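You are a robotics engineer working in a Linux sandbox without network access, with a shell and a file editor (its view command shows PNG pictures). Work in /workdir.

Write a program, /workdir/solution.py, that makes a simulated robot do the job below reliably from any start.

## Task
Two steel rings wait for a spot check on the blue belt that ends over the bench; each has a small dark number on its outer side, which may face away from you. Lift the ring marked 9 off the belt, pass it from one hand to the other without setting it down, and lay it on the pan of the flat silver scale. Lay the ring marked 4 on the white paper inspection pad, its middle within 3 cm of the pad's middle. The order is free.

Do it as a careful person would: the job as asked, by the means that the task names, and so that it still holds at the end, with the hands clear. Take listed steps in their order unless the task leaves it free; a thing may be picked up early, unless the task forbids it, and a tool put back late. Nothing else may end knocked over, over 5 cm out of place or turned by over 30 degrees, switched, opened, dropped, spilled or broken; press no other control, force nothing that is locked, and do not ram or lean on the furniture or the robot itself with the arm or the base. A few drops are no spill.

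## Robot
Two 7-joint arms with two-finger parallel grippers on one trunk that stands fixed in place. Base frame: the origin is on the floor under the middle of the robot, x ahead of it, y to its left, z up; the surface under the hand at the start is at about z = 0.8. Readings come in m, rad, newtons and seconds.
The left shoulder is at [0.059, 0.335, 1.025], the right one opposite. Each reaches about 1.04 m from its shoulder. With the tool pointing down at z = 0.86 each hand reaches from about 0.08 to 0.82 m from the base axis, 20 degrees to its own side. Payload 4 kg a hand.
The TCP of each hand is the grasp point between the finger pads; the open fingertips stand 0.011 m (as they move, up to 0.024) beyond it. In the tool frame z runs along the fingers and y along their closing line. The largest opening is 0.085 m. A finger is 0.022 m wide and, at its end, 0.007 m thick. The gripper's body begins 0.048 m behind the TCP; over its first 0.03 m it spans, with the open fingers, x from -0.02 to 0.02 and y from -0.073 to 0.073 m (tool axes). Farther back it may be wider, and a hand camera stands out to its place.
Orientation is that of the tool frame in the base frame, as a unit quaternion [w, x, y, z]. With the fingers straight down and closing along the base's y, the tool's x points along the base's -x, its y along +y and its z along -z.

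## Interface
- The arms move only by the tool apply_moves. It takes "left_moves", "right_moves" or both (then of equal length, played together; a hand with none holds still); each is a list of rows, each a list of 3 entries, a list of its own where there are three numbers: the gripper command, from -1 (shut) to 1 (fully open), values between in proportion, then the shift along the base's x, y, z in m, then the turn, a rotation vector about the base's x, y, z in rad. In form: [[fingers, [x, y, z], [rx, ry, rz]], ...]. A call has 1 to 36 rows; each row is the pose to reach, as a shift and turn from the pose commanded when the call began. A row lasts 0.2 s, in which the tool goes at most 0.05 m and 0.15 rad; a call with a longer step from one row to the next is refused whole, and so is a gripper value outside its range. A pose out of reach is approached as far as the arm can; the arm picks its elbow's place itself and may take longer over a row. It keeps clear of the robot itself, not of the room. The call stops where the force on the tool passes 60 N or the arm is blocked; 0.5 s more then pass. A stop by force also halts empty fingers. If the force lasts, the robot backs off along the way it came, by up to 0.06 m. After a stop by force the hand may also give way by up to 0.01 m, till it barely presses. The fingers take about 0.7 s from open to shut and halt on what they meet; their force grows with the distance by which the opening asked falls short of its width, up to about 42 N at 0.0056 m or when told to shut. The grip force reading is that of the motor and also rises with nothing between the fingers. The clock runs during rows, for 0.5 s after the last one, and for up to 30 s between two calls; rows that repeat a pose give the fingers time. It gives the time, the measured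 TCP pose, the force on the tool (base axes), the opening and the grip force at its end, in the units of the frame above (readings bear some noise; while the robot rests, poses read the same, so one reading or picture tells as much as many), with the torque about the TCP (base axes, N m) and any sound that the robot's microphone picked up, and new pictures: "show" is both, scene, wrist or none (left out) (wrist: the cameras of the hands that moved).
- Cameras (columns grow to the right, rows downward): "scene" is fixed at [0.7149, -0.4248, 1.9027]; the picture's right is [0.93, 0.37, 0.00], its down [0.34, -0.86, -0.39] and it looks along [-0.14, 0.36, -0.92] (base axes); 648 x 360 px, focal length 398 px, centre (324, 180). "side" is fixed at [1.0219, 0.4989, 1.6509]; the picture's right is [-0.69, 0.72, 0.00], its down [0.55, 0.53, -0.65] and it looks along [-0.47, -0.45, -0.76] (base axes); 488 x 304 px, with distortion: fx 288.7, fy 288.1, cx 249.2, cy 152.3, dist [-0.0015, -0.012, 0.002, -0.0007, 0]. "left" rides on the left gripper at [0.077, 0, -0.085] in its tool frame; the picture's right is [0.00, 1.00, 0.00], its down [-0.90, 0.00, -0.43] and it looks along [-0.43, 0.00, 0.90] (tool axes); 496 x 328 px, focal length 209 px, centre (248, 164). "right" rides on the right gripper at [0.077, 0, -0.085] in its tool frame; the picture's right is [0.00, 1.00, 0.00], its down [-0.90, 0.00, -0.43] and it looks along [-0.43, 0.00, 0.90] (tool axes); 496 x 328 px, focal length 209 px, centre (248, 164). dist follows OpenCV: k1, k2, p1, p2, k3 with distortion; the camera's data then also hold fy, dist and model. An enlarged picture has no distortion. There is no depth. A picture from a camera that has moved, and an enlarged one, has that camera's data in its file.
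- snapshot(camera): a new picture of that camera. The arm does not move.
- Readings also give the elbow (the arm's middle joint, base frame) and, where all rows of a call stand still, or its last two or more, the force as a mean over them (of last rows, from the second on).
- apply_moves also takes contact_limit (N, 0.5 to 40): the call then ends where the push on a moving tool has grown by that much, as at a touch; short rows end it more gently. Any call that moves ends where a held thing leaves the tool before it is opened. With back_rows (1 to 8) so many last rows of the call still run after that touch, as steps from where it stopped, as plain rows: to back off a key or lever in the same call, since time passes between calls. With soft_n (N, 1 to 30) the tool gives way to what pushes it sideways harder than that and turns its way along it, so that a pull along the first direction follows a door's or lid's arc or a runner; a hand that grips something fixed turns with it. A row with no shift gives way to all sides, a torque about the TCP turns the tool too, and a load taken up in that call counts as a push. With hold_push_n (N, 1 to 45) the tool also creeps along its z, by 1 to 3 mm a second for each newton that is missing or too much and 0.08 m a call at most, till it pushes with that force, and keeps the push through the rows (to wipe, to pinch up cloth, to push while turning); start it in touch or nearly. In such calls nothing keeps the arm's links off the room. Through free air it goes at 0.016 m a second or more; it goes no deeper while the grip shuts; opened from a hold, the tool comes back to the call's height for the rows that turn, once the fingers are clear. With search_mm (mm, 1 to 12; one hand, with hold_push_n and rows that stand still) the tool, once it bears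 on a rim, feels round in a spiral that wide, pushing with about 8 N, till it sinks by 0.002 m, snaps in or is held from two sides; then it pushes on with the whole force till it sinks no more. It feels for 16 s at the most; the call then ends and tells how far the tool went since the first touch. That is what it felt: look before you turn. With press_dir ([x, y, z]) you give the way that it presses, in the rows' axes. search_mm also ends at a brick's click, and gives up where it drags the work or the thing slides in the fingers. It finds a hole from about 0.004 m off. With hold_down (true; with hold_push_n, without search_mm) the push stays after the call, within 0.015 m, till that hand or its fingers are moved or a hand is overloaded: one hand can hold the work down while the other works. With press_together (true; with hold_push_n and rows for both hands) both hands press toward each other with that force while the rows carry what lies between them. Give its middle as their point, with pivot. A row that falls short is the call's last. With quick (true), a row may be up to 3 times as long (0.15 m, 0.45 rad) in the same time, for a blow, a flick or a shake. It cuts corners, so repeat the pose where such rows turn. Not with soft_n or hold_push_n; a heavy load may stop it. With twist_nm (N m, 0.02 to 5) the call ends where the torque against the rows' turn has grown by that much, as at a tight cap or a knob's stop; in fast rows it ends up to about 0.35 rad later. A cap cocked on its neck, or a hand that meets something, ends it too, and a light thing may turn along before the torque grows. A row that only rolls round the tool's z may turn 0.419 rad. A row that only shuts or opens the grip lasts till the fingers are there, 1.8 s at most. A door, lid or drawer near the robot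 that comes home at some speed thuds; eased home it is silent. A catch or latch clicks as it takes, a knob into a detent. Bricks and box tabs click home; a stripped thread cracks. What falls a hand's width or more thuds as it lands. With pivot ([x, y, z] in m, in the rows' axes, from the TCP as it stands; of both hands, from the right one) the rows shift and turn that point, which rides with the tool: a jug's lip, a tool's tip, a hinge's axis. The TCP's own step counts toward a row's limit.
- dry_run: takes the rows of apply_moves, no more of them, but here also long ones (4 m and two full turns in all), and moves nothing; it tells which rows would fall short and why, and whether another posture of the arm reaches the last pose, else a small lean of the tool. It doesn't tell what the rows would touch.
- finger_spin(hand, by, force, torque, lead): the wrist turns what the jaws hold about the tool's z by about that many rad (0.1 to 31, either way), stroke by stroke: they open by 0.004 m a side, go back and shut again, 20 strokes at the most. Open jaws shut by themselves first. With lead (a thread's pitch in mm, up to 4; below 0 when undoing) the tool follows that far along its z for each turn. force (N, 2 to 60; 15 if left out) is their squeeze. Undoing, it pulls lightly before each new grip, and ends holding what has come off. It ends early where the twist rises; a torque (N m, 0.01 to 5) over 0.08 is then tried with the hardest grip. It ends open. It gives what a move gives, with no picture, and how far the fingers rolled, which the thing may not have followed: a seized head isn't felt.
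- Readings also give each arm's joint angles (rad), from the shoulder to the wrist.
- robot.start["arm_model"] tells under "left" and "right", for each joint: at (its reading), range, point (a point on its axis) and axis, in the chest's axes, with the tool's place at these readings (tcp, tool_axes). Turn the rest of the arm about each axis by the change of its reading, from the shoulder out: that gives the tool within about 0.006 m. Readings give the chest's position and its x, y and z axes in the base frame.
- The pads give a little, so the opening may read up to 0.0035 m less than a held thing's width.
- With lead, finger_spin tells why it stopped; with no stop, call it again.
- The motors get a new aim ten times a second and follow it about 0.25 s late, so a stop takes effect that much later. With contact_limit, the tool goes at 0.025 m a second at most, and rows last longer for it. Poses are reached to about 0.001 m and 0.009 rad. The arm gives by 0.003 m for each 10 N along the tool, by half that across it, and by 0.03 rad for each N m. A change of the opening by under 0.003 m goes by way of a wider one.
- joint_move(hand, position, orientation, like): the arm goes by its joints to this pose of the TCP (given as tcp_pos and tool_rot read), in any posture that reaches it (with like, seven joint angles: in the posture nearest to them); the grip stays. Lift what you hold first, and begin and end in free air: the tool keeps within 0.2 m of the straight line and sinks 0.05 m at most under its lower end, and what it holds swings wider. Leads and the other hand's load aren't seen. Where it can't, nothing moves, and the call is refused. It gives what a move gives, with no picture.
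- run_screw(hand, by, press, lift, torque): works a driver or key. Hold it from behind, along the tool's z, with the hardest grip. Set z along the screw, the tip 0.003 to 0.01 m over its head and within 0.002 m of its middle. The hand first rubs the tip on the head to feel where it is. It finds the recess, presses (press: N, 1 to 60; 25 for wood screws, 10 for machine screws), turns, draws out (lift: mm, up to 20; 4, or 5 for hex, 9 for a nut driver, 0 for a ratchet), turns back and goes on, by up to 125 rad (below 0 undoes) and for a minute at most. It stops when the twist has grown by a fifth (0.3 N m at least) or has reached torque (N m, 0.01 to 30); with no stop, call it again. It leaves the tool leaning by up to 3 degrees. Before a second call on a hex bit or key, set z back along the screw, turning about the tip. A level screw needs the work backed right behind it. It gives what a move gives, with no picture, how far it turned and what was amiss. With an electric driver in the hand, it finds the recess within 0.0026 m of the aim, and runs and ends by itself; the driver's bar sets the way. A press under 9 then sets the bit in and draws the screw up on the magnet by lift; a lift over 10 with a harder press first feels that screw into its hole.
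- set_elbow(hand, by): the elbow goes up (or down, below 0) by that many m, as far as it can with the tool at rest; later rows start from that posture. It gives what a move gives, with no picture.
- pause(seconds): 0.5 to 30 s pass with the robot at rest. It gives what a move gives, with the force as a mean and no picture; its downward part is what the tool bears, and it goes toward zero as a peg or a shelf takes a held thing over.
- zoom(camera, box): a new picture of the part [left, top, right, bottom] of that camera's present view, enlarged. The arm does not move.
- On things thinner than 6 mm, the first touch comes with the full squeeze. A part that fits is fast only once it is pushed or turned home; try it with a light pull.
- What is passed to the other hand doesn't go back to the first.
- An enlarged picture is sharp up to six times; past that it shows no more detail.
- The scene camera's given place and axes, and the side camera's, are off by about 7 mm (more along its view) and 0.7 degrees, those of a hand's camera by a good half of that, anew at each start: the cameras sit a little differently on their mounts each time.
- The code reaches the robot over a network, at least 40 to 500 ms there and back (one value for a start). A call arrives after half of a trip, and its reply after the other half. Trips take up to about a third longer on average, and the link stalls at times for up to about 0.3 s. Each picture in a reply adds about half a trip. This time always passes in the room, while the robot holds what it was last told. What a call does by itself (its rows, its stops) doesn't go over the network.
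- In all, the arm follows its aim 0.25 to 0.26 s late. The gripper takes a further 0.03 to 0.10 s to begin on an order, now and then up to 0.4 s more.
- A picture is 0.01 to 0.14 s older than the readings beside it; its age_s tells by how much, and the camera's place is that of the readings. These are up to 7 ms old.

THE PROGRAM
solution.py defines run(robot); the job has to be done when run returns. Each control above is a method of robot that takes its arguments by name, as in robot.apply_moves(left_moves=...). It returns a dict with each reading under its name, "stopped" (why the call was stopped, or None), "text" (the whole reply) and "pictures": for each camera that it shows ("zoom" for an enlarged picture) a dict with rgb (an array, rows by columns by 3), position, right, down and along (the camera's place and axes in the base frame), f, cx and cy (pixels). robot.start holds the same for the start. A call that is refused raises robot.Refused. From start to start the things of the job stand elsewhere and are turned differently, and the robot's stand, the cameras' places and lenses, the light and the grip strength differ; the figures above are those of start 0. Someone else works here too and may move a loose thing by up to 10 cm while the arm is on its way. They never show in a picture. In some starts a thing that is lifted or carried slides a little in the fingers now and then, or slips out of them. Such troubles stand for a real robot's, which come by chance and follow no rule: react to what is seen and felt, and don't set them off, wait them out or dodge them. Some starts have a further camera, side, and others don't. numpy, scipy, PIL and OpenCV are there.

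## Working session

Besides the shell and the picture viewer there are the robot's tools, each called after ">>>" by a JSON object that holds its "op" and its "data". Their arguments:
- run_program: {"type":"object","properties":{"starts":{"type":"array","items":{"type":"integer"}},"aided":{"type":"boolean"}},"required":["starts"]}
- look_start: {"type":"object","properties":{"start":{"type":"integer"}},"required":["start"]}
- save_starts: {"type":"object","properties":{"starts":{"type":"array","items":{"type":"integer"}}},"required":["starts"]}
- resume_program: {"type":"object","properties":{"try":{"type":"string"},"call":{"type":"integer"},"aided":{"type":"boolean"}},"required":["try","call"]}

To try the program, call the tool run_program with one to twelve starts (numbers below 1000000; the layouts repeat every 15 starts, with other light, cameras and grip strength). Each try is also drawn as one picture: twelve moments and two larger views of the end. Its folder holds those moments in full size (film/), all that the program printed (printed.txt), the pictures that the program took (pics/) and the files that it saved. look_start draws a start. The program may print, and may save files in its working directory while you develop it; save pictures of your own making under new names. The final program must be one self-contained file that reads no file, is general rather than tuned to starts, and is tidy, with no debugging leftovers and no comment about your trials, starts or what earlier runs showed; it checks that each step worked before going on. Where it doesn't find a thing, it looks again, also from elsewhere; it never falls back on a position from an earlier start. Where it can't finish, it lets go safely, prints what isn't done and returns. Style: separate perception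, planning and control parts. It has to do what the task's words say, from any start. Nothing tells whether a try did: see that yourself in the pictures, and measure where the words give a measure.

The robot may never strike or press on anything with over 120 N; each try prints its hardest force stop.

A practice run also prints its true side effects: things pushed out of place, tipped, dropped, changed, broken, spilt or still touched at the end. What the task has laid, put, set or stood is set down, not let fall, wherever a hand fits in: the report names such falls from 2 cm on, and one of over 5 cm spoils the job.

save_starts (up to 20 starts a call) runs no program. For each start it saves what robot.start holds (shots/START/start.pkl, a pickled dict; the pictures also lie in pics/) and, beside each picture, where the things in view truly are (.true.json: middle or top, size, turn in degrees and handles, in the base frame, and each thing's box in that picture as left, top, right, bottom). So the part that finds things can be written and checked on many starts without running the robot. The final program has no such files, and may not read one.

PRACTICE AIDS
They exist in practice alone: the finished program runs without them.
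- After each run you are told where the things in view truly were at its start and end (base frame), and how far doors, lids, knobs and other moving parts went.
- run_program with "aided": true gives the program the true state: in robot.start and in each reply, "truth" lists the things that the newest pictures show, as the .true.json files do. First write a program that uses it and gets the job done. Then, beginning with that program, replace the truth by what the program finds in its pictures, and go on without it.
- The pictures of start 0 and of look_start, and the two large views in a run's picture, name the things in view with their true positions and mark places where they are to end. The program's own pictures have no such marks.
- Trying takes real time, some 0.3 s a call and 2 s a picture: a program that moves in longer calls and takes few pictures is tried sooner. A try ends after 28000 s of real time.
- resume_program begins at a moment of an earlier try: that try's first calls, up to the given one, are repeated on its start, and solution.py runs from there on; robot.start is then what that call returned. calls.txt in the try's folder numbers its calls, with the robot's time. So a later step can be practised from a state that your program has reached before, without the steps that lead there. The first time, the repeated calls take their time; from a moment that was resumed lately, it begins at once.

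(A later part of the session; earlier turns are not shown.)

```bash
cd /workdir; ls; cat build.sh; wc -l src/*; cat src/0_head.py src/5_plan.py
```

```text
__pycache__
backup
build.sh
dev
pics
runs
shots
solution.py
src
start0
#!/bin/sh
cd /workdir
if [ "$1" = final ]; then cat src/[0-9]*.py > solution.py; else cat src/[0-9]*.py dev/trace.py > solution.py; fi
python3 -m py_compile solution.py
  108 src/0_head.py
   61 src/1_view.py
  145 src/2_ring.py
   61 src/3_digits.py
  100 src/4_things.py
  373 src/5_plan.py
  621 src/6_control.py
 1469 total
"""Spot check of two numbered steel rings.

The left hand reads the numbers and takes the rings off the belt across their outer diameter.
It lays ring 4 on the inspection pad and holds ring 9 out to the right hand, which pinches its
wall and lays it on the scale. Lengths are in metres, headings and tilts in degrees.
"""
import functools
import itertools
from contextlib import suppress
from dataclasses import dataclass, replace

import cv2
import numpy as np
from scipy import ndimage
from scipy.optimize import least_squares
from scipy.spatial import cKDTree
from scipy.spatial.transform import Rotation

UP = np.array([0.0, 0.0, 1.0])

RING_RADIUS = 0.040
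RING_HEIGHT = 0.026
BENCH_Z = 0.80
BELT_Z = BENCH_Z + 0.08
BELT_WIDTH = 0.12
FULL_OPENING = 0.085
WALL_OPENING = 0.032
PINCH_WIDTH = 0.014
FINGER_HALF_WIDTH = 0.011
HOVER = 0.032
PASSING_HEIGHT = 0.045


class Failure(Exception):
    """A step that could not be brought to its end."""


@dataclass(frozen=True)
class Pose:
    """A place and the axes there (columns of R)."""
    p: np.ndarray
    R: np.ndarray

    def shifted(self, shift):
        return Pose(self.p + shift, self.R)

    def raised(self, height):
        return self.shifted(height * UP)

    def backed(self, distance):
        return self.shifted(-distance * self.R[:, 2])

    def outward(self, points):
        """Points given in this frame, in the frame that it is given in."""
        return self.p + np.asarray(points) @ self.R.T

    def inward(self, points):
        return (np.asarray(points) - self.p) @ self.R

    def times(self, other):
        return Pose(self.outward(other.p), self.R @ other.R)

    def inverse(self):
        return Pose(-self.p @ self.R, self.R.T)

    def way_to(self, other):
        """Shift and rotation vector that lead to the other pose."""
        return other.p - self.p, Rotation.from_matrix(other.R @ self.R.T).as_rotvec()


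def turn(vector):
    return Rotation.from_rotvec(vector).as_matrix()


def bearing(degrees):
    """Level unit vectors that point the given way."""
    angle = np.radians(degrees)
    return np.stack([np.cos(angle), np.sin(angle), np.zeros_like(angle)], -1)


def heading_of(vector):
    return float(np.degrees(np.arctan2(vector[1], vector[0])))


def yawed(degrees):
    return turn(np.radians(degrees) * UP)


def level_frame(place, heading=0.0):
    return Pose(np.asarray(place, float), yawed(heading))


def leaning_frame(place, axis):
    """The frame with this z axis that is turned least from the base's."""
    return Pose(place, Rotation.align_vectors([axis], [UP])[0].as_matrix())


def lean_of(pose):
    return float(np.degrees(np.arccos(min(1.0, pose.R[2, 2]))))


def tool_axes(heading, tilt):
    """Fingers tilted from straight down toward the heading, closing level, camera on top."""
    return yawed(heading) @ turn([0.0, -np.radians(tilt), 0.0]) @ np.diag([1.0, -1.0, -1.0])


def level_distance(a, b):
    return float(np.linalg.norm((np.asarray(a) - b)[:2]))


# ---------------------------------------------------------------- planning

def steps_between(start, poses, stride, swing):
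    """Poses that lead through the given ones in steps of at most that length and angle."""
    steps = []
    for goal in poses:
        shift, rotation = start.way_to(goal)
        count = int(max(1, np.ceil(np.linalg.norm(shift) / stride), np.ceil(np.linalg.norm(rotation) / swing)))
        steps += [Pose(start.p + shift * k / count, turn(rotation * k / count) @ start.R)
                  for k in range(1, count + 1)]
        start = goal
    return steps


class ArmModel:
    """Kinematics of one arm, to foresee joint limits and a sinking elbow."""
    NEUTRAL = np.array([0.0, 0.6, 0.0, 1.6, 0.0, 0.5, 0.0])
    LIMIT_MARGIN = 0.08
    MOST_ROLL = 2.0
    LIFTING_REACH = 0.89

    def __init__(self, start, side):
        model = start["arm_model"][side]
        chest = Pose(np.array(start["chest position"]), np.array(start["chest axes"]).T)
        self.reference = np.array(model["at"])
        self.low, self.high = np.array(model["range"]).T
        self.points = chest.outward(model["point"])
        self.axes = np.array(model["axis"]) @ chest.R.T
        self.tool = chest.times(Pose(np.array(model["tcp"]), np.array(model["tool_axes"]).T))

    def _forward(self, joints):
        """The tool's pose, and a point and the direction of each joint's axis."""
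        turns = Rotation.from_rotvec(self.axes * (joints - self.reference)[:, None]).as_matrix()
        link, points, axes = Pose(np.zeros(3), np.eye(3)), [], []
        for point, axis, rotation in zip(self.points, self.axes, turns):
            points.append(link.outward(point))
            axes.append(link.R @ axis)
            link = link.times(Pose(point - rotation @ point, rotation))
        return link.times(self.tool), np.array(points), np.array(axes)

    def _step(self, joints, goal, easing):
        """One least-squares step toward the goal; easing raises the elbow and centres the joints."""
        tool, points, axes = self._forward(joints)
        shift, rotation = tool.way_to(goal)
        error = np.r_[shift, 0.3 * rotation]
        jacobian = np.vstack([np.cross(axes, tool.p - points).T, 0.3 * axes.T])
        inverse = jacobian.T @ np.linalg.inv(jacobian @ jacobian.T + 1e-4 * np.eye(6))
        wish = -0.3 * ((2 * joints - self.low - self.high) / (self.high - self.low)) ** 7
        wish[:3] += 1.5 * np.cross(axes[:3], points[3] - points[:3])[:, 2]
        change = inverse @ error + easing * (wish - inverse @ (jacobian @ wish))
        return np.clip(joints + change / max(1.0, np.abs(change).max() / 0.3), self.low, self.high)

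    def _sound(self, joints, goal):
        tool, points, _ = self._forward(joints)
        shift, rotation = tool.way_to(goal)
        return (np.linalg.norm(shift) < 0.003 and np.linalg.norm(rotation) < 0.02
                and min((joints - self.low).min(), (self.high - joints).min()) > self.LIMIT_MARGIN
                and np.abs(joints[[0, 2, 4]]).max() < self.MOST_ROLL and points[3, 2] > points[1, 2] + 0.02)

    def elbow_height(self, joints):
        return self._forward(joints)[1][3, 2]

    def overreach(self, place):
        """How far a place lies beyond the distance at which the arm still lifts a ring."""
        return max(0.0, level_distance(place, self.points[0]) - self.LIFTING_REACH)

    def within_reach(self, goal):
        wrist = goal.backed(np.linalg.norm(self.tool.p - self.points[5])).p
        return 0.265 < np.linalg.norm(wrist - self.points[1]) < 0.735

    def posture(self, goal):
        """Joint angles for the pose with the elbow up, or None."""
        joints = self.NEUTRAL
        for easing in [0.4] * 40 + [0.0] * 6:
            joints = self._step(joints, goal, easing)
        return joints if self._sound(joints, goal) else None

    def follow(self, joints, poses):
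        """Joint angles after straight moves through the poses, or None where they do not get there."""
        joints = np.array(joints)
        for goal in steps_between(self._forward(joints)[0], poses, 0.03, 0.12):
            for easing in (0.0, 0.0, 0.0):
                joints = self._step(joints, goal, easing)
            if not self._sound(joints, goal):
                return None
        return joints


def tip_reach(opening):
    """How far the fingertips stand beyond the TCP."""
    return 0.024 - 0.013 * (opening / FULL_OPENING) ** 2.2


def box_points(x, y, z, spacing=0.005):
    lines = [np.linspace(low, high, int((high - low) / spacing) + 2) for low, high in (x, y, z)]
    return np.stack(np.meshgrid(*lines), -1).reshape(-1, 3)


@functools.cache
def hand_points(opening):
    """Points that fill fingers, linkage, palm, wrist and cameras, in the tool's frame."""
    tip, inner = tip_reach(opening), opening / 2
    finger = [box_points((-0.011, 0.011), (inner, inner + 0.008), (tip - 0.02, tip)),
              box_points((-0.011, 0.011), (inner, inner + 0.013), (tip - 0.04, tip - 0.02))]
    for y, z in np.linspace((inner + 0.03, tip - 0.043), (0.072, -0.068 - 0.24 * opening), 10):
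        finger.append(box_points((-0.0175, 0.0175), (y - 0.02, y), (z - 0.002, z + 0.002)))
    finger = np.vstack(finger)
    wrist = [0.04 * bearing(np.arange(0.0, 360.0, 10.0)) - depth * UP for depth in np.arange(0.095, 0.3, 0.008)]
    return np.vstack([finger, finger * [1, -1, 1], *wrist,
                      box_points((-0.02, 0.02), (-0.02, 0.02), (-0.066, -0.048)),
                      box_points((-0.03, 0.03), (-0.042, 0.042), (-0.095, -0.066)),
                      box_points((-0.06, -0.03), (-0.021, 0.021), (-0.115, -0.076)),
                      box_points((0.066, 0.102), (-0.015, 0.015), (-0.114, -0.079)),
                      box_points((0.038, 0.076), (-0.046, 0.046), (-0.166, -0.14))])


RING_POINTS = np.vstack([radius * bearing(np.arange(0.0, 360.0, 6.0)) + height * UP for radius in (0.031, 0.039)
                         for height in np.linspace(-RING_HEIGHT / 2, RING_HEIGHT / 2, 6)])


# A grip is the tool's pose in the frame of a ring's middle, for a hand that heads along that frame's x.

def fingertip_drop(opening, tilt):
    """How far the lowest corner of the fingers is under the TCP."""
    return tip_reach(opening) * np.cos(np.radians(tilt)) + FINGER_HALF_WIDTH * np.sin(np.radians(tilt))


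def span_grip(tilt, gap=0.004):
    """The grip across the outer diameter, with the fingers that gap over the ring's underside."""
    height = gap + fingertip_drop(2 * RING_RADIUS, tilt) - RING_HEIGHT / 2
    return Pose(np.array([-0.005 * np.sin(np.radians(tilt)), 0.0, height]), tool_axes(0, tilt))


def wall_grip(tilt, side):
    """The grip that pinches the wall on the left (side 1) or the right (side -1) of the heading."""
    height = 0.005 + fingertip_drop(PINCH_WIDTH, tilt) - RING_HEIGHT / 2
    return Pose(np.array([-0.012 * np.sin(np.radians(tilt)), 0.033 * side, height]), tool_axes(0, tilt))


def opening_for(grip):
    """How far the fingers are open before and after this grip."""
    return WALL_OPENING if abs(grip.p[1]) > RING_RADIUS / 2 else FULL_OPENING


def centred(grip):
    return Pose(grip.p * [1, 0, 1], grip.R)


def grips_for(ring):
    """Grips for a lying ring, best first. A flat hand leaves room for the other one to take over."""
    spans = (53, 57) if ring.to_pass else (25, 35, 15, 45, 53, 57)
    return ([span_grip(tilt) for tilt in spans] + [wall_grip(tilt, side) for tilt in (28, 15) for side in (-1, 1)]
            + [span_grip(tilt, 0.011) for tilt in (*spans, 25, 5)])


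def grip_between(ring, tool):
    """The grip that a tool has on a ring."""
    grip = ring.inverse().times(tool)
    return level_frame(np.zeros(3), -90 - heading_of(grip.R[:, 1])).times(grip)


def tool_for(ring, heading, grip):
    return Pose(ring.p, ring.R @ yawed(heading)).times(grip)


def hand_with_ring(grip):
    """Points of a hand and the ring that it holds in this grip, in the tool's frame."""
    return np.vstack([hand_points(opening_for(grip)), grip.inward(RING_POINTS)])


def headings_near(heading, most, step=10):
    """Headings within that many degrees of one, the nearest first."""
    return [heading + sign * offset for offset in range(0, most + 1, step) for sign in (-1, 1)][1:]


@dataclass(eq=False)
class Ring:
    pose: Pose
    number: int = 0
    held: bool = False
    lost: bool = False
    passed: bool = False

    @property
    def slab(self):
        return SCALE if self.number == 9 else PAD

    @property
    def to_pass(self):
        return self.number == 9 and not self.passed


class Cell:
    """Where things stand, and how high the bench is built up at each place."""
    # Range in x, range in y (both in the belt's frame) and height over the bench.
    FURNITURE = [((-0.01, 2.0), (-0.07, 0.07), 0.08),       # belt
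                 ((-0.022, -0.006), (-0.072, 0.072), 0.096),  # end stop
                 ((0.014, 0.044), (0.066, 0.085), 0.105),   # light barrier
                 ((0.014, 0.044), (-0.078, -0.068), 0.105),
                 ((0.07, 2.0), (-0.25, -0.085), 0.095),     # chain conveyors, and what stands left of them
                 ((0.05, 2.0), (0.155, 1.0), 0.12),
                 ((0.06, 0.24), (-0.51, -0.37), 0.05),      # height gauge
                 ((0.1, 0.26), (-0.53, -0.36), 0.22),
                 ((0.1, 2.0), (-1.5, -0.36), 0.15)]         # control panel and small things
    HIGHEST = BENCH_Z + 0.22
    FRONT_EDGE = -0.29

    def __init__(self):
        self.belt = None
        self.tops = {}
        self.rings = []

    def support(self, points, spread=0.0):
        """Height of furniture and slabs, each widened by the spread, under the points."""
        if self.belt is None:
            return np.full(len(points), self.HIGHEST)
        boxes = [(self.belt, *box) for box in self.FURNITURE]
        boxes += [(top, (-slab.length / 2, slab.length / 2), (-slab.width / 2, slab.width / 2), slab.height)
                  for slab, top in self.tops.items()]
        heights = np.zeros(len(points))
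        for frame, (x0, x1), (y0, y1), height in boxes:
            x, y, _ = frame.inward(points).T
            inside = (x > x0 - spread) & (x < x1 + spread) & (y > y0 - spread) & (y < y1 + spread)
            heights = np.maximum(heights, height * inside)
        return BENCH_Z + heights

    def clearance(self, points, spread, but=None):
        """The least height of the points over anything, one ring excepted."""
        heights = self.support(points, spread)
        for ring in self.rings:
            if not ring.held and ring is not but:
                over = np.linalg.norm((points - ring.pose.p)[:, :2], axis=1) < RING_RADIUS + spread
                heights[over] = np.maximum(heights[over], ring.pose.outward(RING_POINTS)[:, 2].max())
        return float((points[:, 2] - heights).min())

    def route(self, start, goals, body):
        """Poses from the start through the goals, raised where the body would pass too close over something."""
        route = []
        for goal in goals:
            steps = [start] + steps_between(start, [goal], 0.025, 0.1)
            lifts = [max(0.0, 0.022 - self.clearance(step.outward(body), 0.018)) for step in steps]
            lifts = np.minimum(np.maximum.accumulate(lifts), np.maximum.accumulate(lifts[::-1])[::-1])
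            route += [step.raised(lift) for step, lift in zip(steps, ndimage.maximum_filter1d(lifts, 3))]
            start = goal
        return route + [goals[-1]]

    def on_belt(self, place):
        x, y, z = self.belt.inward(place)
        return x > 0 and abs(y) < BELT_WIDTH / 2 + 0.01 and z > 0

    def over_open_bench(self, place):
        """Whether a ring that fell from there would land on flat ground, clear of the edge and the other ring."""
        return (self.belt.inward(place)[0] > self.FRONT_EDGE + 0.1
                and self.support(place + RING_POINTS[::6]).max() <= BENCH_Z + SCALE.height
                and all(ring.held or level_distance(place, ring.pose.p) > 2.4 * RING_RADIUS for ring in self.rings))

    def way_round(self, start, goal):
        """Places to pass through so that a carried ring does not cross over the other one."""
        way = (goal - start) * [1, 1, 0]
        for lying in (ring.pose.p for ring in self.rings if not ring.held):
            share = (lying - start) @ way / max(way @ way, 1e-6)
            nearest = start + share * (goal - start)
            if 0 < share < 1 and level_distance(nearest, lying) < 2.4 * RING_RADIUS:
                aside = 2.8 * RING_RADIUS * np.cross(UP, way) / np.linalg.norm(way)
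                sides = [np.r_[(lying + sign * aside)[:2], nearest[2]] for sign in (1, -1)]
                return sorted(filter(self.over_open_bench, sides), key=lambda side: level_distance(side, nearest))[:1]
        return []

    def seat(self, slab):
        """Where the middle of a ring belongs on the slab."""
        ahead = PAN_OFFSET if slab is SCALE else 0.0
        return level_frame(self.tops[slab].outward([ahead, 0.0, RING_HEIGHT / 2]))

    def free_seats(self):
        """Places for a ring's middle on the bare bench between the two arms."""
        places = [np.array([self.belt.p[0] + x, y, BENCH_Z + RING_HEIGHT / 2]) for x, y in itertools.product(
            (-0.11, -0.14, -0.07, -0.18, -0.03), (0.08, 0.05, 0.11, 0.02, 0.14, -0.01, -0.04, 0.18))]
        return [level_frame(place) for place in places
                if self.over_open_bench(place) and self.clearance(place + RING_POINTS, 0.015) > -0.001]


def hands_apart(tool_a, opening_a, tool_b, opening_b):
    """The least distance between two hands."""
    tree = cKDTree(tool_a.outward(hand_points(opening_a)))
    return float(tree.query(tool_b.outward(hand_points(opening_b)), distance_upper_bound=0.03)[0].min())


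def taking_grip(grip):
    """Heading, from the giving hand's, and grip for the hand that takes a ring over; None if there is no room."""
    side = 1 if grip.p[1] > RING_RADIUS / 2 else -1
    for room, heading, tilt in itertools.product((0.008, 0.005), (130, 140, 120, 150, 160, 180), (28, 35, 42)):
        tool = tool_for(level_frame(np.zeros(3)), heading, wall_grip(tilt, side))
        if all(hands_apart(giver, opening_for(grip), taker, opening) > room for giver, taker, opening in (
                (grip, tool, WALL_OPENING), (grip, tool, PINCH_WIDTH), (grip, tool.backed(0.02), WALL_OPENING),
                (grip, tool.backed(0.05), WALL_OPENING), (grip.backed(0.02), tool, PINCH_WIDTH))):
            return heading, wall_grip(tilt, side)
    return None


# Each of the following yields, best first, pairs of a choice and the tool poses that it asks the arm to reach.
# A camera is a hand camera's view in the tool's frame, without what the hand and its load hide.

def pick_options(cell, ring, grip, headings, room):
    """Headings at which the open hand fits round a lying ring in this grip, with that much room at its sides."""
    over = ring.pose.backed(-HOVER)
    for heading in headings:
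        tool = tool_for(ring.pose, heading, grip)
        if cell.clearance(tool.outward(hand_points(opening_for(grip))), room, but=ring) > 0.001:
            yield heading, [tool_for(over, heading, centred(grip)), tool_for(over, heading, grip), tool]


def laying_options(cell, seat, grip, headings, but=None):
    """Headings at which a ring in this grip can be laid at the seat."""
    body = hand_with_ring(grip)
    for room, heading in itertools.product((0.015, 0.004), headings):
        tool = tool_for(seat, heading, grip)
        if cell.clearance(tool.outward(body), room, but) > -0.002:
            yield heading, [tool.raised(HOVER), tool]


def belt_exits(cell, place, grip, heading):
    """Ways along the belt's middle and over its end, so that the held ring stays over flat ground."""
    stations = [(0.14, 0.3)] * int(cell.belt.inward(place)[0] > 0.17) + [(-0.07, 1.0)]
    for last in (np.clip(heading, -70, 70), np.copysign(70, heading), -70):
        poses = [tool_for(level_frame(cell.belt.outward([x, 0, 0.05])), share * last, grip) for x, share in stations]
        yield poses, poses


def outlooks(cell, camera, grip, slab, heading):
    """Places for a held ring from which the camera sees most of the slab past it."""
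    outline = slab.outline(0.01)[0]
    outline = cell.tops[slab].outward(np.column_stack([outline.real, outline.imag, np.zeros(len(outline))]))
    rated = []
    for height, back, azimuth in itertools.product((0.06, 0.1), (0.11, 0.14), headings_near(heading, 120, 20)):
        place = cell.seat(slab).raised(height).shifted(-back * bearing(azimuth))
        if cell.over_open_bench(place.p):
            in_view = camera.shows(tool_for(place, heading, grip).inward(outline)).mean()
            rated.append((min(in_view, 0.8) - 2 * height - back, place))
    for _, place in sorted(rated, key=lambda item: -item[0]):
        yield place, [tool_for(place, heading, grip)]


def passing_options(cell, grip, headings, taker):
    """Places and headings for holding a ring out such that the arm of this model can take it over."""
    taking = taking_grip(grip)
    for heading, seat in itertools.product(headings, cell.free_seats() if taking else []):
        place = seat.raised(PASSING_HEIGHT)
        tool = tool_for(place, heading, grip)
        if (cell.clearance(tool.outward(hand_with_ring(grip)), 0.02) > 0.01
                and taker.within_reach(tool_for(place, heading + taking[0], taking[1]))):
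            yield (place, heading), [tool]


def overhead_views(cell, camera, place, height, headings):
    """Poses of the empty hand in which its camera looks at a place from that height."""
    for heading, tilt in itertools.product(headings, (30, 45, 15)):
        axes = tool_axes(heading, tilt)
        sight = axes @ camera.pose.R[:, 2]
        tool = Pose(place + sight * height / sight[2] - axes @ camera.pose.p, axes)
        if cell.clearance(tool.outward(hand_points(FULL_OPENING)), 0.02) > 0.025:
            yield tool, [tool]


def side_views(cell, camera, place, azimuth):
    """Poses of the empty hand in which its camera sees a whole ring from that side."""
    for out, heading, tilt in itertools.product((0.21, 0.13), (0, -25, 25, -50, 50, -75), (45, 35, 55, 20, 5)):
        axes = tool_axes(heading, tilt)
        tool = Pose(place + out * bearing(azimuth) + 0.22 * UP - axes @ camera.pose.p, axes)
        if (camera.shows(tool.inward(place + 1.15 * RING_POINTS[::7])).all()
                and cell.clearance(tool.outward(hand_points(FULL_OPENING)), 0.03) > 0.04):
            yield tool, [tool]
```

```bash
cd /workdir; sed -n 1,420p src/6_control.py
```

```text
# ---------------------------------------------------------------- control

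class Eye:
    """A fixed camera."""

    def __init__(self, robot, name):
        self.robot, self.name = robot, name
        self.first = View.of(robot.start["pictures"][name])

    def present(self):
        """The camera as it stands, with an old picture."""
        return self.first

    def _view(self, picture):
        return View.of(picture)

    def look(self):
        return self._view(self.robot.snapshot(camera=self.name)["pictures"][self.name])

    def look_at(self, point, radius):
        """An enlarged view of a ball around the point, or None if that is outside the picture."""
        view = self.present()
        if not view.shows(point):
            return None
        depth, distance = view.pose.inward(point)[2], np.linalg.norm(point - view.pose.p)
        half = view.size / 2 * np.clip(2 * view.focal * radius * distance / depth ** 2 / view.size[1], 1 / 6, 1)
        middle = np.clip(view.pixels(point), half, view.size - half)
        box = np.r_[middle - half, middle + half].round().astype(int)
        return self._view(self.robot.zoom(camera=self.name, box=box.tolist())["pictures"]["zoom"])


class HandEye(Eye):
    """A hand's camera, whose place on the hand is found from the fingers in its picture."""

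    def __init__(self, robot, hand):
        super().__init__(robot, hand.side)
        self.hand, self.mount, self.score = hand, hand.pose.inverse().times(self.first.pose), 0.0
        self.calibrate(self.first)

    def calibrate(self, view):
        offset, score = camera_offset(view, self.hand.pose)
        if score > self.score:
            self.mount, self.score = Pose(self.mount.outward(offset), self.mount.R), score

    def present(self):
        return replace(self.first, pose=self.hand.pose.times(self.mount))

    def in_tool_frame(self):
        return replace(self.first, pose=self.mount).without(self.hand.body())

    def _view(self, picture):
        view = View.of(picture)
        return replace(view, pose=Pose(self.hand.pose.outward(self.mount.p), view.pose.R))

    def look_past_hand(self):
        return self.look().without(self.hand.pose.outward(self.hand.body()))


class Hand:
    """One arm with its gripper and camera."""
    SWING_Z = Cell.HIGHEST + 0.11

    def __init__(self, robot, side, readings, cell, rest, bench_heading):
        self.robot, self.side, self.readings, self.cell = robot, side, readings, cell
        self.rest, self.bench_heading = rest, bench_heading
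        self.model = ArmModel(robot.start, side)
        self.rest_joints = self.model.posture(rest)
        self.aim, self.asked_opening = self.pose, FULL_OPENING
        self.ring = self.grip = self.held_width = None
        self.eye = HandEye(robot, self)

    def read(self, name):
        return np.array(self.readings[f"{self.side}_{name}"])

    @property
    def pose(self):
        return Pose(self.read("tcp_pos"), Rotation.from_quat(np.roll(self.read("tool_rot"), -1)).as_matrix())

    def body(self):
        """Points of the hand and what it holds, in the tool's frame."""
        points = hand_points(round(float(np.clip(self.read("width"), 0, FULL_OPENING)), 3))
        return points if self.ring is None else np.vstack([points, self.grip.inward(RING_POINTS)])

    def held_pose(self):
        ring = self.pose.times(self.grip.inverse())
        return leaning_frame(ring.p, ring.R[:, 2])

    # Moves

    def _call(self, control, goal, **arguments):
        """Run a control that should end at the goal. Gives the reason if it did not."""
        try:
            reply = control(**arguments)
        except self.robot.Refused as refusal:
            raise Failure(f"a move of the {self.side} hand was refused: {refusal}") from None
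        self.readings.update(reply)
        shift, rotation = self.pose.way_to(goal)
        short = np.linalg.norm(shift) > 0.008 or np.linalg.norm(rotation) > 0.05
        reason = reply["stopped"] or ("it fell short" if short else None)
        self.aim = self.pose if reason else goal
        return reason

    def _play(self, steps, **options):
        fingers = 2 * self.asked_opening / FULL_OPENING - 1
        rows = [[fingers, *(part.tolist() for part in self.aim.way_to(step))] for step in steps]
        return self._call(self.robot.apply_moves, steps[-1], **{f"{self.side}_moves": rows}, **options)

    def _confirm(self, reason):
        self.check_hold()
        if reason:
            raise Failure(f"the {self.side} hand did not arrive: {reason}")

    def glide(self, poses, stride=0.04):
        """Straight moves through the poses."""
        steps = steps_between(self.aim, poses, stride, 0.13)
        steps.append(steps[-1])
        for first in range(0, len(steps), 30):
            self._confirm(self._play(steps[first:first + 30]))

    def feel(self, shift, force=5.0):
        """A slow move that ends at a touch; tells whether it did."""
        steps = steps_between(self.aim, [self.aim.shifted(shift)], 0.04, 0.13)
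        touched = self._play(steps + steps[-1:], contact_limit=force) is not None
        self.check_hold()
        return touched

    def settle(self, goal):
        """Go to a pose close by and take out the error that friction in the joints leaves."""
        self.glide([goal], stride=0.015)
        for _ in range(3):
            error = goal.p - self.pose.p
            if np.linalg.norm(error) < 0.0007:
                break
            self.glide([self.aim.shifted(error)])

    def _route(self, goals, entry=None):
        """The poses that lead through the goals from here or from an entry, or None if the arm cannot follow."""
        start, joints = entry or (self.aim, self.read("joint angles"))
        route = self.cell.route(start, goals, self.body())
        return route if self.model.follow(joints, route) is not None else None

    def _high_over(self, pose):
        """Poses within reach at swinging height, over a pose or a little behind it."""
        high, heading = pose.raised(max(0.0, self.SWING_Z - pose.p[2])), heading_of(pose.R[:, 1]) + 90
        return filter(self.model.within_reach, (high.shifted(-pull * bearing(heading))
                                                for pull in (0, 0.1, 0.2, 0.3, -0.1)))

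    def _entry(self, goals):
        """A high pose and posture from which straight moves lead through the goals, or None."""
        for pose in (self.rest, *itertools.islice(self._high_over(goals[0]), 1)):
            joints = self.rest_joints if pose is self.rest else self.model.posture(pose)
            if joints is not None and self._route(goals, (pose, joints)):
                return pose, joints
        return None

    def can_go(self, goals):
        return self._route(goals) is not None

    def choose(self, options, now=True):
        """From pairs of a choice and its poses, the first choice that the arm can do; direct ways come first."""
        options = [(choice, goals) for choice, goals in options if self.model.within_reach(goals[-1])]
        for way, (choice, goals) in itertools.product([self._route] * now + [self._entry], options):
            if way(goals):
                return choice
        return None

    def travel(self, *goals):
        """Through free air and over whatever is in the way."""
        if not self.can_go(goals):
            self.lift_elbow()
        entry = None if self.can_go(goals) else self._entry(goals)
        if entry:
            self.swing_to(*entry)
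        route = self._route(goals)
        if route is None:
            raise Failure(f"the {self.side} arm has no way to {goals[-1].p.round(2)}")
        self.glide(route)
        self.lift_elbow()

    def lift_elbow(self):
        best = self.model.posture(self.aim)
        sag = 0.0 if best is None else self.model.elbow_height(best) - self.read("elbow")[2]
        if sag > 0.04:
            self._call(self.robot.set_elbow, self.aim, hand=self.side, by=float(sag))
            self.check_hold()

    def swing_to(self, pose, joints):
        """Rise well over everything, then go by the joints into a posture at a high pose."""
        if self.aim.p[2] < self.SWING_Z:
            routes = (self._route([high]) for high in self._high_over(self.aim))
            self.glide(next(filter(None, routes), [self.aim.raised(self.SWING_Z - self.aim.p[2])]))
        orientation = np.roll(Rotation.from_matrix(pose.R).as_quat(), 1)
        self._confirm(self._call(self.robot.joint_move, pose, hand=self.side, position=pose.p.tolist(),
                                 orientation=orientation.tolist(), like=joints.tolist()))

    def park(self):
        if np.linalg.norm(self.aim.p - self.rest.p) > 0.01 or not np.allclose(self.aim.R, self.rest.R, atol=0.05):
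            self.travel(self.rest)

    # Fingers

    def open_to(self, opening):
        self.asked_opening = opening
        if self._play([self.aim] * 3):
            self._play([self.aim] * 3)

    def take(self, ring):
        """Close on the ring; if the width is not that of the ring or of its wall, open again."""
        opening = self.asked_opening
        least, most = (0.076, 0.083) if opening == FULL_OPENING else (0.007, 0.021)
        self.open_to(0.0)
        if not least < self.read("width") < most:
            self.open_to(opening)
            raise Failure(f"the {self.side} fingers did not close on the ring")
        self.ring, self.grip, self.held_width = ring, grip_between(ring.pose, self.pose), float(self.read("width"))
        ring.held = True

    def release(self):
        ring, self.ring = self.ring, None
        self.open_to(opening_for(self.grip))
        return ring

    def check_hold(self):
        """Keep track of the held ring, and give up the step if it has left the fingers."""
        if self.ring is None:
            return
        self.ring.pose = self.held_pose()
        if self.read("width") < self.held_width - 0.005:
            self.ring.held, self.ring.lost, self.ring = False, True, None
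            raise Failure(f"the ring slipped out of the {self.side} hand")

    def look_at_load(self):
        """Measure how the held ring lies in the fingers now."""
        self.check_hold()
        guess = self.pose.times(self.grip.inverse())
        view = self.eye.look_at(guess.p, 0.062)
        seen = view and fit_held_ring(view, guess)
        if seen:
            self.ring.pose, self.grip = seen, grip_between(seen, self.pose)


class Job:
    """The steps of the spot check, each with its own check."""
    TOLERANCE = 0.02
    VEERS = (0, 0, 0, 20, -20, 50, -50, 90, 0, 130)

    def __init__(self, robot):
        readings, self.cell = dict(robot.start), Cell()
        self.left = Hand(robot, "left", readings, self.cell, Pose(np.array([0.64, 0.3, 1.24]), tool_axes(0, 36)), -80)
        self.right = Hand(robot, "right", readings, self.cell,
                          Pose(np.array([0.42, -0.37, 1.14]), tool_axes(70, 28)), 70)
        self.fixed_eyes = [Eye(robot, name) for name in ("scene", "side") if name in robot.start["pictures"]]
        self.veer = 0
        self.done = set()

    def other(self, hand):
        return self.right if hand is self.left else self.left

    def hand_for(self, ring):
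        return self.right if ring.passed else self.left

    def headings(self, hand, place, step=10):
        """The hand's headings at a place, the likeliest first; they veer off after repeated failures."""
        if self.cell.on_belt(place):
            return headings_near(self.veer / 5, 40, step)
        return headings_near(hand.bench_heading + self.veer, 180, step)

    # Looking

    def prepare(self):
        for hand in (self.right, self.left):
            hand.swing_to(hand.rest, hand.rest_joints)
            hand.eye.calibrate(hand.eye.look_at(hand.pose.p, 0.05))

    def locate_belt(self):
        """Look at the belt from above until its end is in plain view."""
        hand, belt = self.left, next(filter(None, (find_belt(eye.first) for eye in self.fixed_eyes)), None)
        for back, side in ((0.0, 0.0), (0.02, 0.2), (0.04, -0.2), (0.06, 0.0)):
            spot = belt.outward([0.09 - back, 0, 0]) if belt else hand.rest.p + [-back, side, 0]
            hand.travel(Pose(np.r_[spot[:2], hand.rest.p[2]], hand.rest.R))
            view = hand.eye.look()
            seen = find_belt(view)
            if seen and view.without(hand.pose.outward(hand.body())).shows(seen.outward([-0.005, 0, 0])):
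                return seen
            belt = seen or belt
        if belt is None:
            raise Failure("the belt was not found")
        return belt

    def survey_belt(self):
        """Find the belt and its two rings, the nearer one first."""
        belt = self.cell.belt = self.locate_belt()
        rings = []
        for ahead in (0.02, 0.15, -0.06, -0.14):
            self.left.travel(self.left.aim.shifted(ahead * belt.R[:, 0] - abs(ahead) / 2 * UP))
            for pose in self.rings_in_view(self.left.eye, belt.outward([0.3, 0, 0]), (0.3, 0.06), rings, 2):
                rings += [pose] if self.cell.on_belt(pose.p) else []
            if len(rings) >= 2:
                self.cell.rings = [Ring(pose) for pose in sorted(rings, key=lambda pose: pose.p[0])[:2]]
                return
        raise Failure("two rings were not found on the belt")

    def rings_in_view(self, eye, near, reach, known, wanted):
        """Poses of up to so many rings within reach of a place, other than the known ones."""
        view, places, found = eye.look(), [], []
        for level in (BENCH_Z + PAD.height / 2, BENCH_Z + SCALE.height, BELT_Z):
            plane = level_frame([*near[:2], level + RING_HEIGHT])
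            places += [(score, place) for place, score in circle_places(view, plane, reach, 5)
                       if abs(self.cell.support(place[None])[0] - level) < 0.014 + 0.01 * (level < BELT_Z)]
        for _, place in sorted(places, key=lambda item: -item[0])[:6]:
            if len(found) < wanted and all(level_distance(place, pose.p) > 0.05 for pose in known + found):
                close = eye.look_at(place, 0.06)
                pose = close and fit_ring(close, level_frame(place).raised(-RING_HEIGHT / 2), 0.015)
                if pose and all(level_distance(pose.p, other.p) > 0.03 for other in known + found):
                    found.append(pose)
        return found

    def read_numbers(self):
        """Look at the rings from one side after the other until their numbers are clear."""
        near, far = self.cell.rings

        def evidence(eye):
            total = 0.0
            for ring, sign in ((near, 1), (far, -1)):
                view = eye.look_at(ring.pose.p, 0.065)
                pose = view and fit_ring(view, ring.pose, 0.035)
                total += sign * digit_evidence(read_digit(view, pose)) if pose else 0.0
            return total

        near_is_nine = sum(evidence(eye) for eye in [self.left.eye] + self.fixed_eyes)
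        for ring, azimuth in itertools.product((near, far), (180, -100, 90, 0, -50, 135, 45, -140)):
            if abs(near_is_nine) >= 1:
                break
            tool = self.left.choose(side_views(self.cell, self.left.eye.in_tool_frame(), ring.pose.p, azimuth))
            if tool:
                self.left.travel(tool)
                near_is_nine += evidence(self.left.eye)
        if abs(near_is_nine) < 0.3:
            raise Failure("the numbers could not be read")
        near.number, far.number = (9, 4) if near_is_nine > 0 else (4, 9)

    def spot_slab(self, slab, view, near=None):
        """Look for the slab near a pose, or all over the bench; tells whether it was found."""
        anywhere = level_frame([self.cell.belt.p[0] - 0.08, -0.05, BENCH_Z])
        top = find_slab(view, slab, near or anywhere, 0.13 if near else (0.22, 0.5))
        if top:
            self.cell.tops[slab] = top
        return top is not None

    def search_slab(self, slab):
        """Look for the slab all over the bench, with the fixed cameras and then with a free hand."""
        if any(self.spot_slab(slab, eye.look()) for eye in self.fixed_eyes):
            return
        for hand in (self.right, self.left):
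            if hand.ring is None and self.other(hand).ring is None:
                self.other(hand).park()
            for y in ((-0.37, -0.2) if hand is self.right else (0.3, 0.15)) if hand.ring is None else ():
                hand.travel(Pose(np.array([0.42, y, 1.14]), tool_axes(hand.bench_heading, 30)))
                found = self.spot_slab(slab, hand.eye.look_past_hand())
                hand.park()
                if found:
                    return
        raise Failure(f"the {slab.name} was not found")

    def look_down_on(self, hand, place, height):
        """Bring the empty hand's camera about that high over a place; tells whether it got there."""
        camera = hand.eye.in_tool_frame()
        tool = hand.choose(overhead_views(self.cell, camera, place, height, self.headings(hand, place, 20)))
        if tool:
            hand.travel(tool)
        return tool is not None

    def search_ring(self, hand, ring):
        """Find a ring that is not where it was last seen."""
        others = [other.pose for other in self.cell.rings if other is not ring]
        last, belt = np.r_[ring.pose.p[:2], self.cell.support(ring.pose.p[None]) + RING_HEIGHT], self.cell.belt
        spots = [(last, 0.25)] + [(belt.outward(spot), 0.36) for spot in (
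            (-0.1, -0.2, -0.06), (0.25, 0, 0.02), (-0.1, 0.1, -0.06), (-0.1, -0.5, -0.06))]
        for spot, height in spots:
            eyes = [hand.eye] if self.look_down_on(hand, spot, height) else []
            for eye in eyes + self.fixed_eyes:
                for pose in self.rings_in_view(eye, spot, 0.22, others, 1):
                    ring.pose, ring.lost = pose, False
                    return
        raise Failure(f"ring {ring.number} was not found")

    def see_again(self, hand, ring):
        """Measure a lying ring from where the hand is, or search it if it has gone; gives how far off it was."""
        before, view = ring.pose.p, hand.eye.look_at(ring.pose.p, 0.065)
        seen = view and fit_ring(view, ring.pose, 0.02)
        if seen and all(other is ring or level_distance(seen.p, other.pose.p) > 0.03 for other in self.cell.rings):
            ring.pose = seen
            return np.linalg.norm(seen.p - before)
        self.search_ring(hand, ring)
        return np.inf

    # Handling

    def serves_next_step(self, hand, ring, grip):
        if ring.to_pass:
            return taking_grip(grip) is not None
        seat = self.cell.seat(ring.slab)
        layings = laying_options(self.cell, seat, grip, self.headings(hand, seat.p), but=ring)
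        return hand.choose(layings, now=False) is not None

    def choose_grip(self, hand, ring):
        """Heading and grip for taking a lying ring; if there is one, such that the next step can be done with it."""
        choices = []
        for room, grip in itertools.product((0.006, 0.002), grips_for(ring)):
            heading = hand.choose(pick_options(self.cell, ring, grip, self.headings(hand, ring.pose.p), room))
            if heading is not None:
                if self.serves_next_step(hand, ring, grip):
                    return heading, grip
                choices.append((heading, grip))
        if not choices:
            raise Failure("there is no room to take it")
        return choices[0]
```

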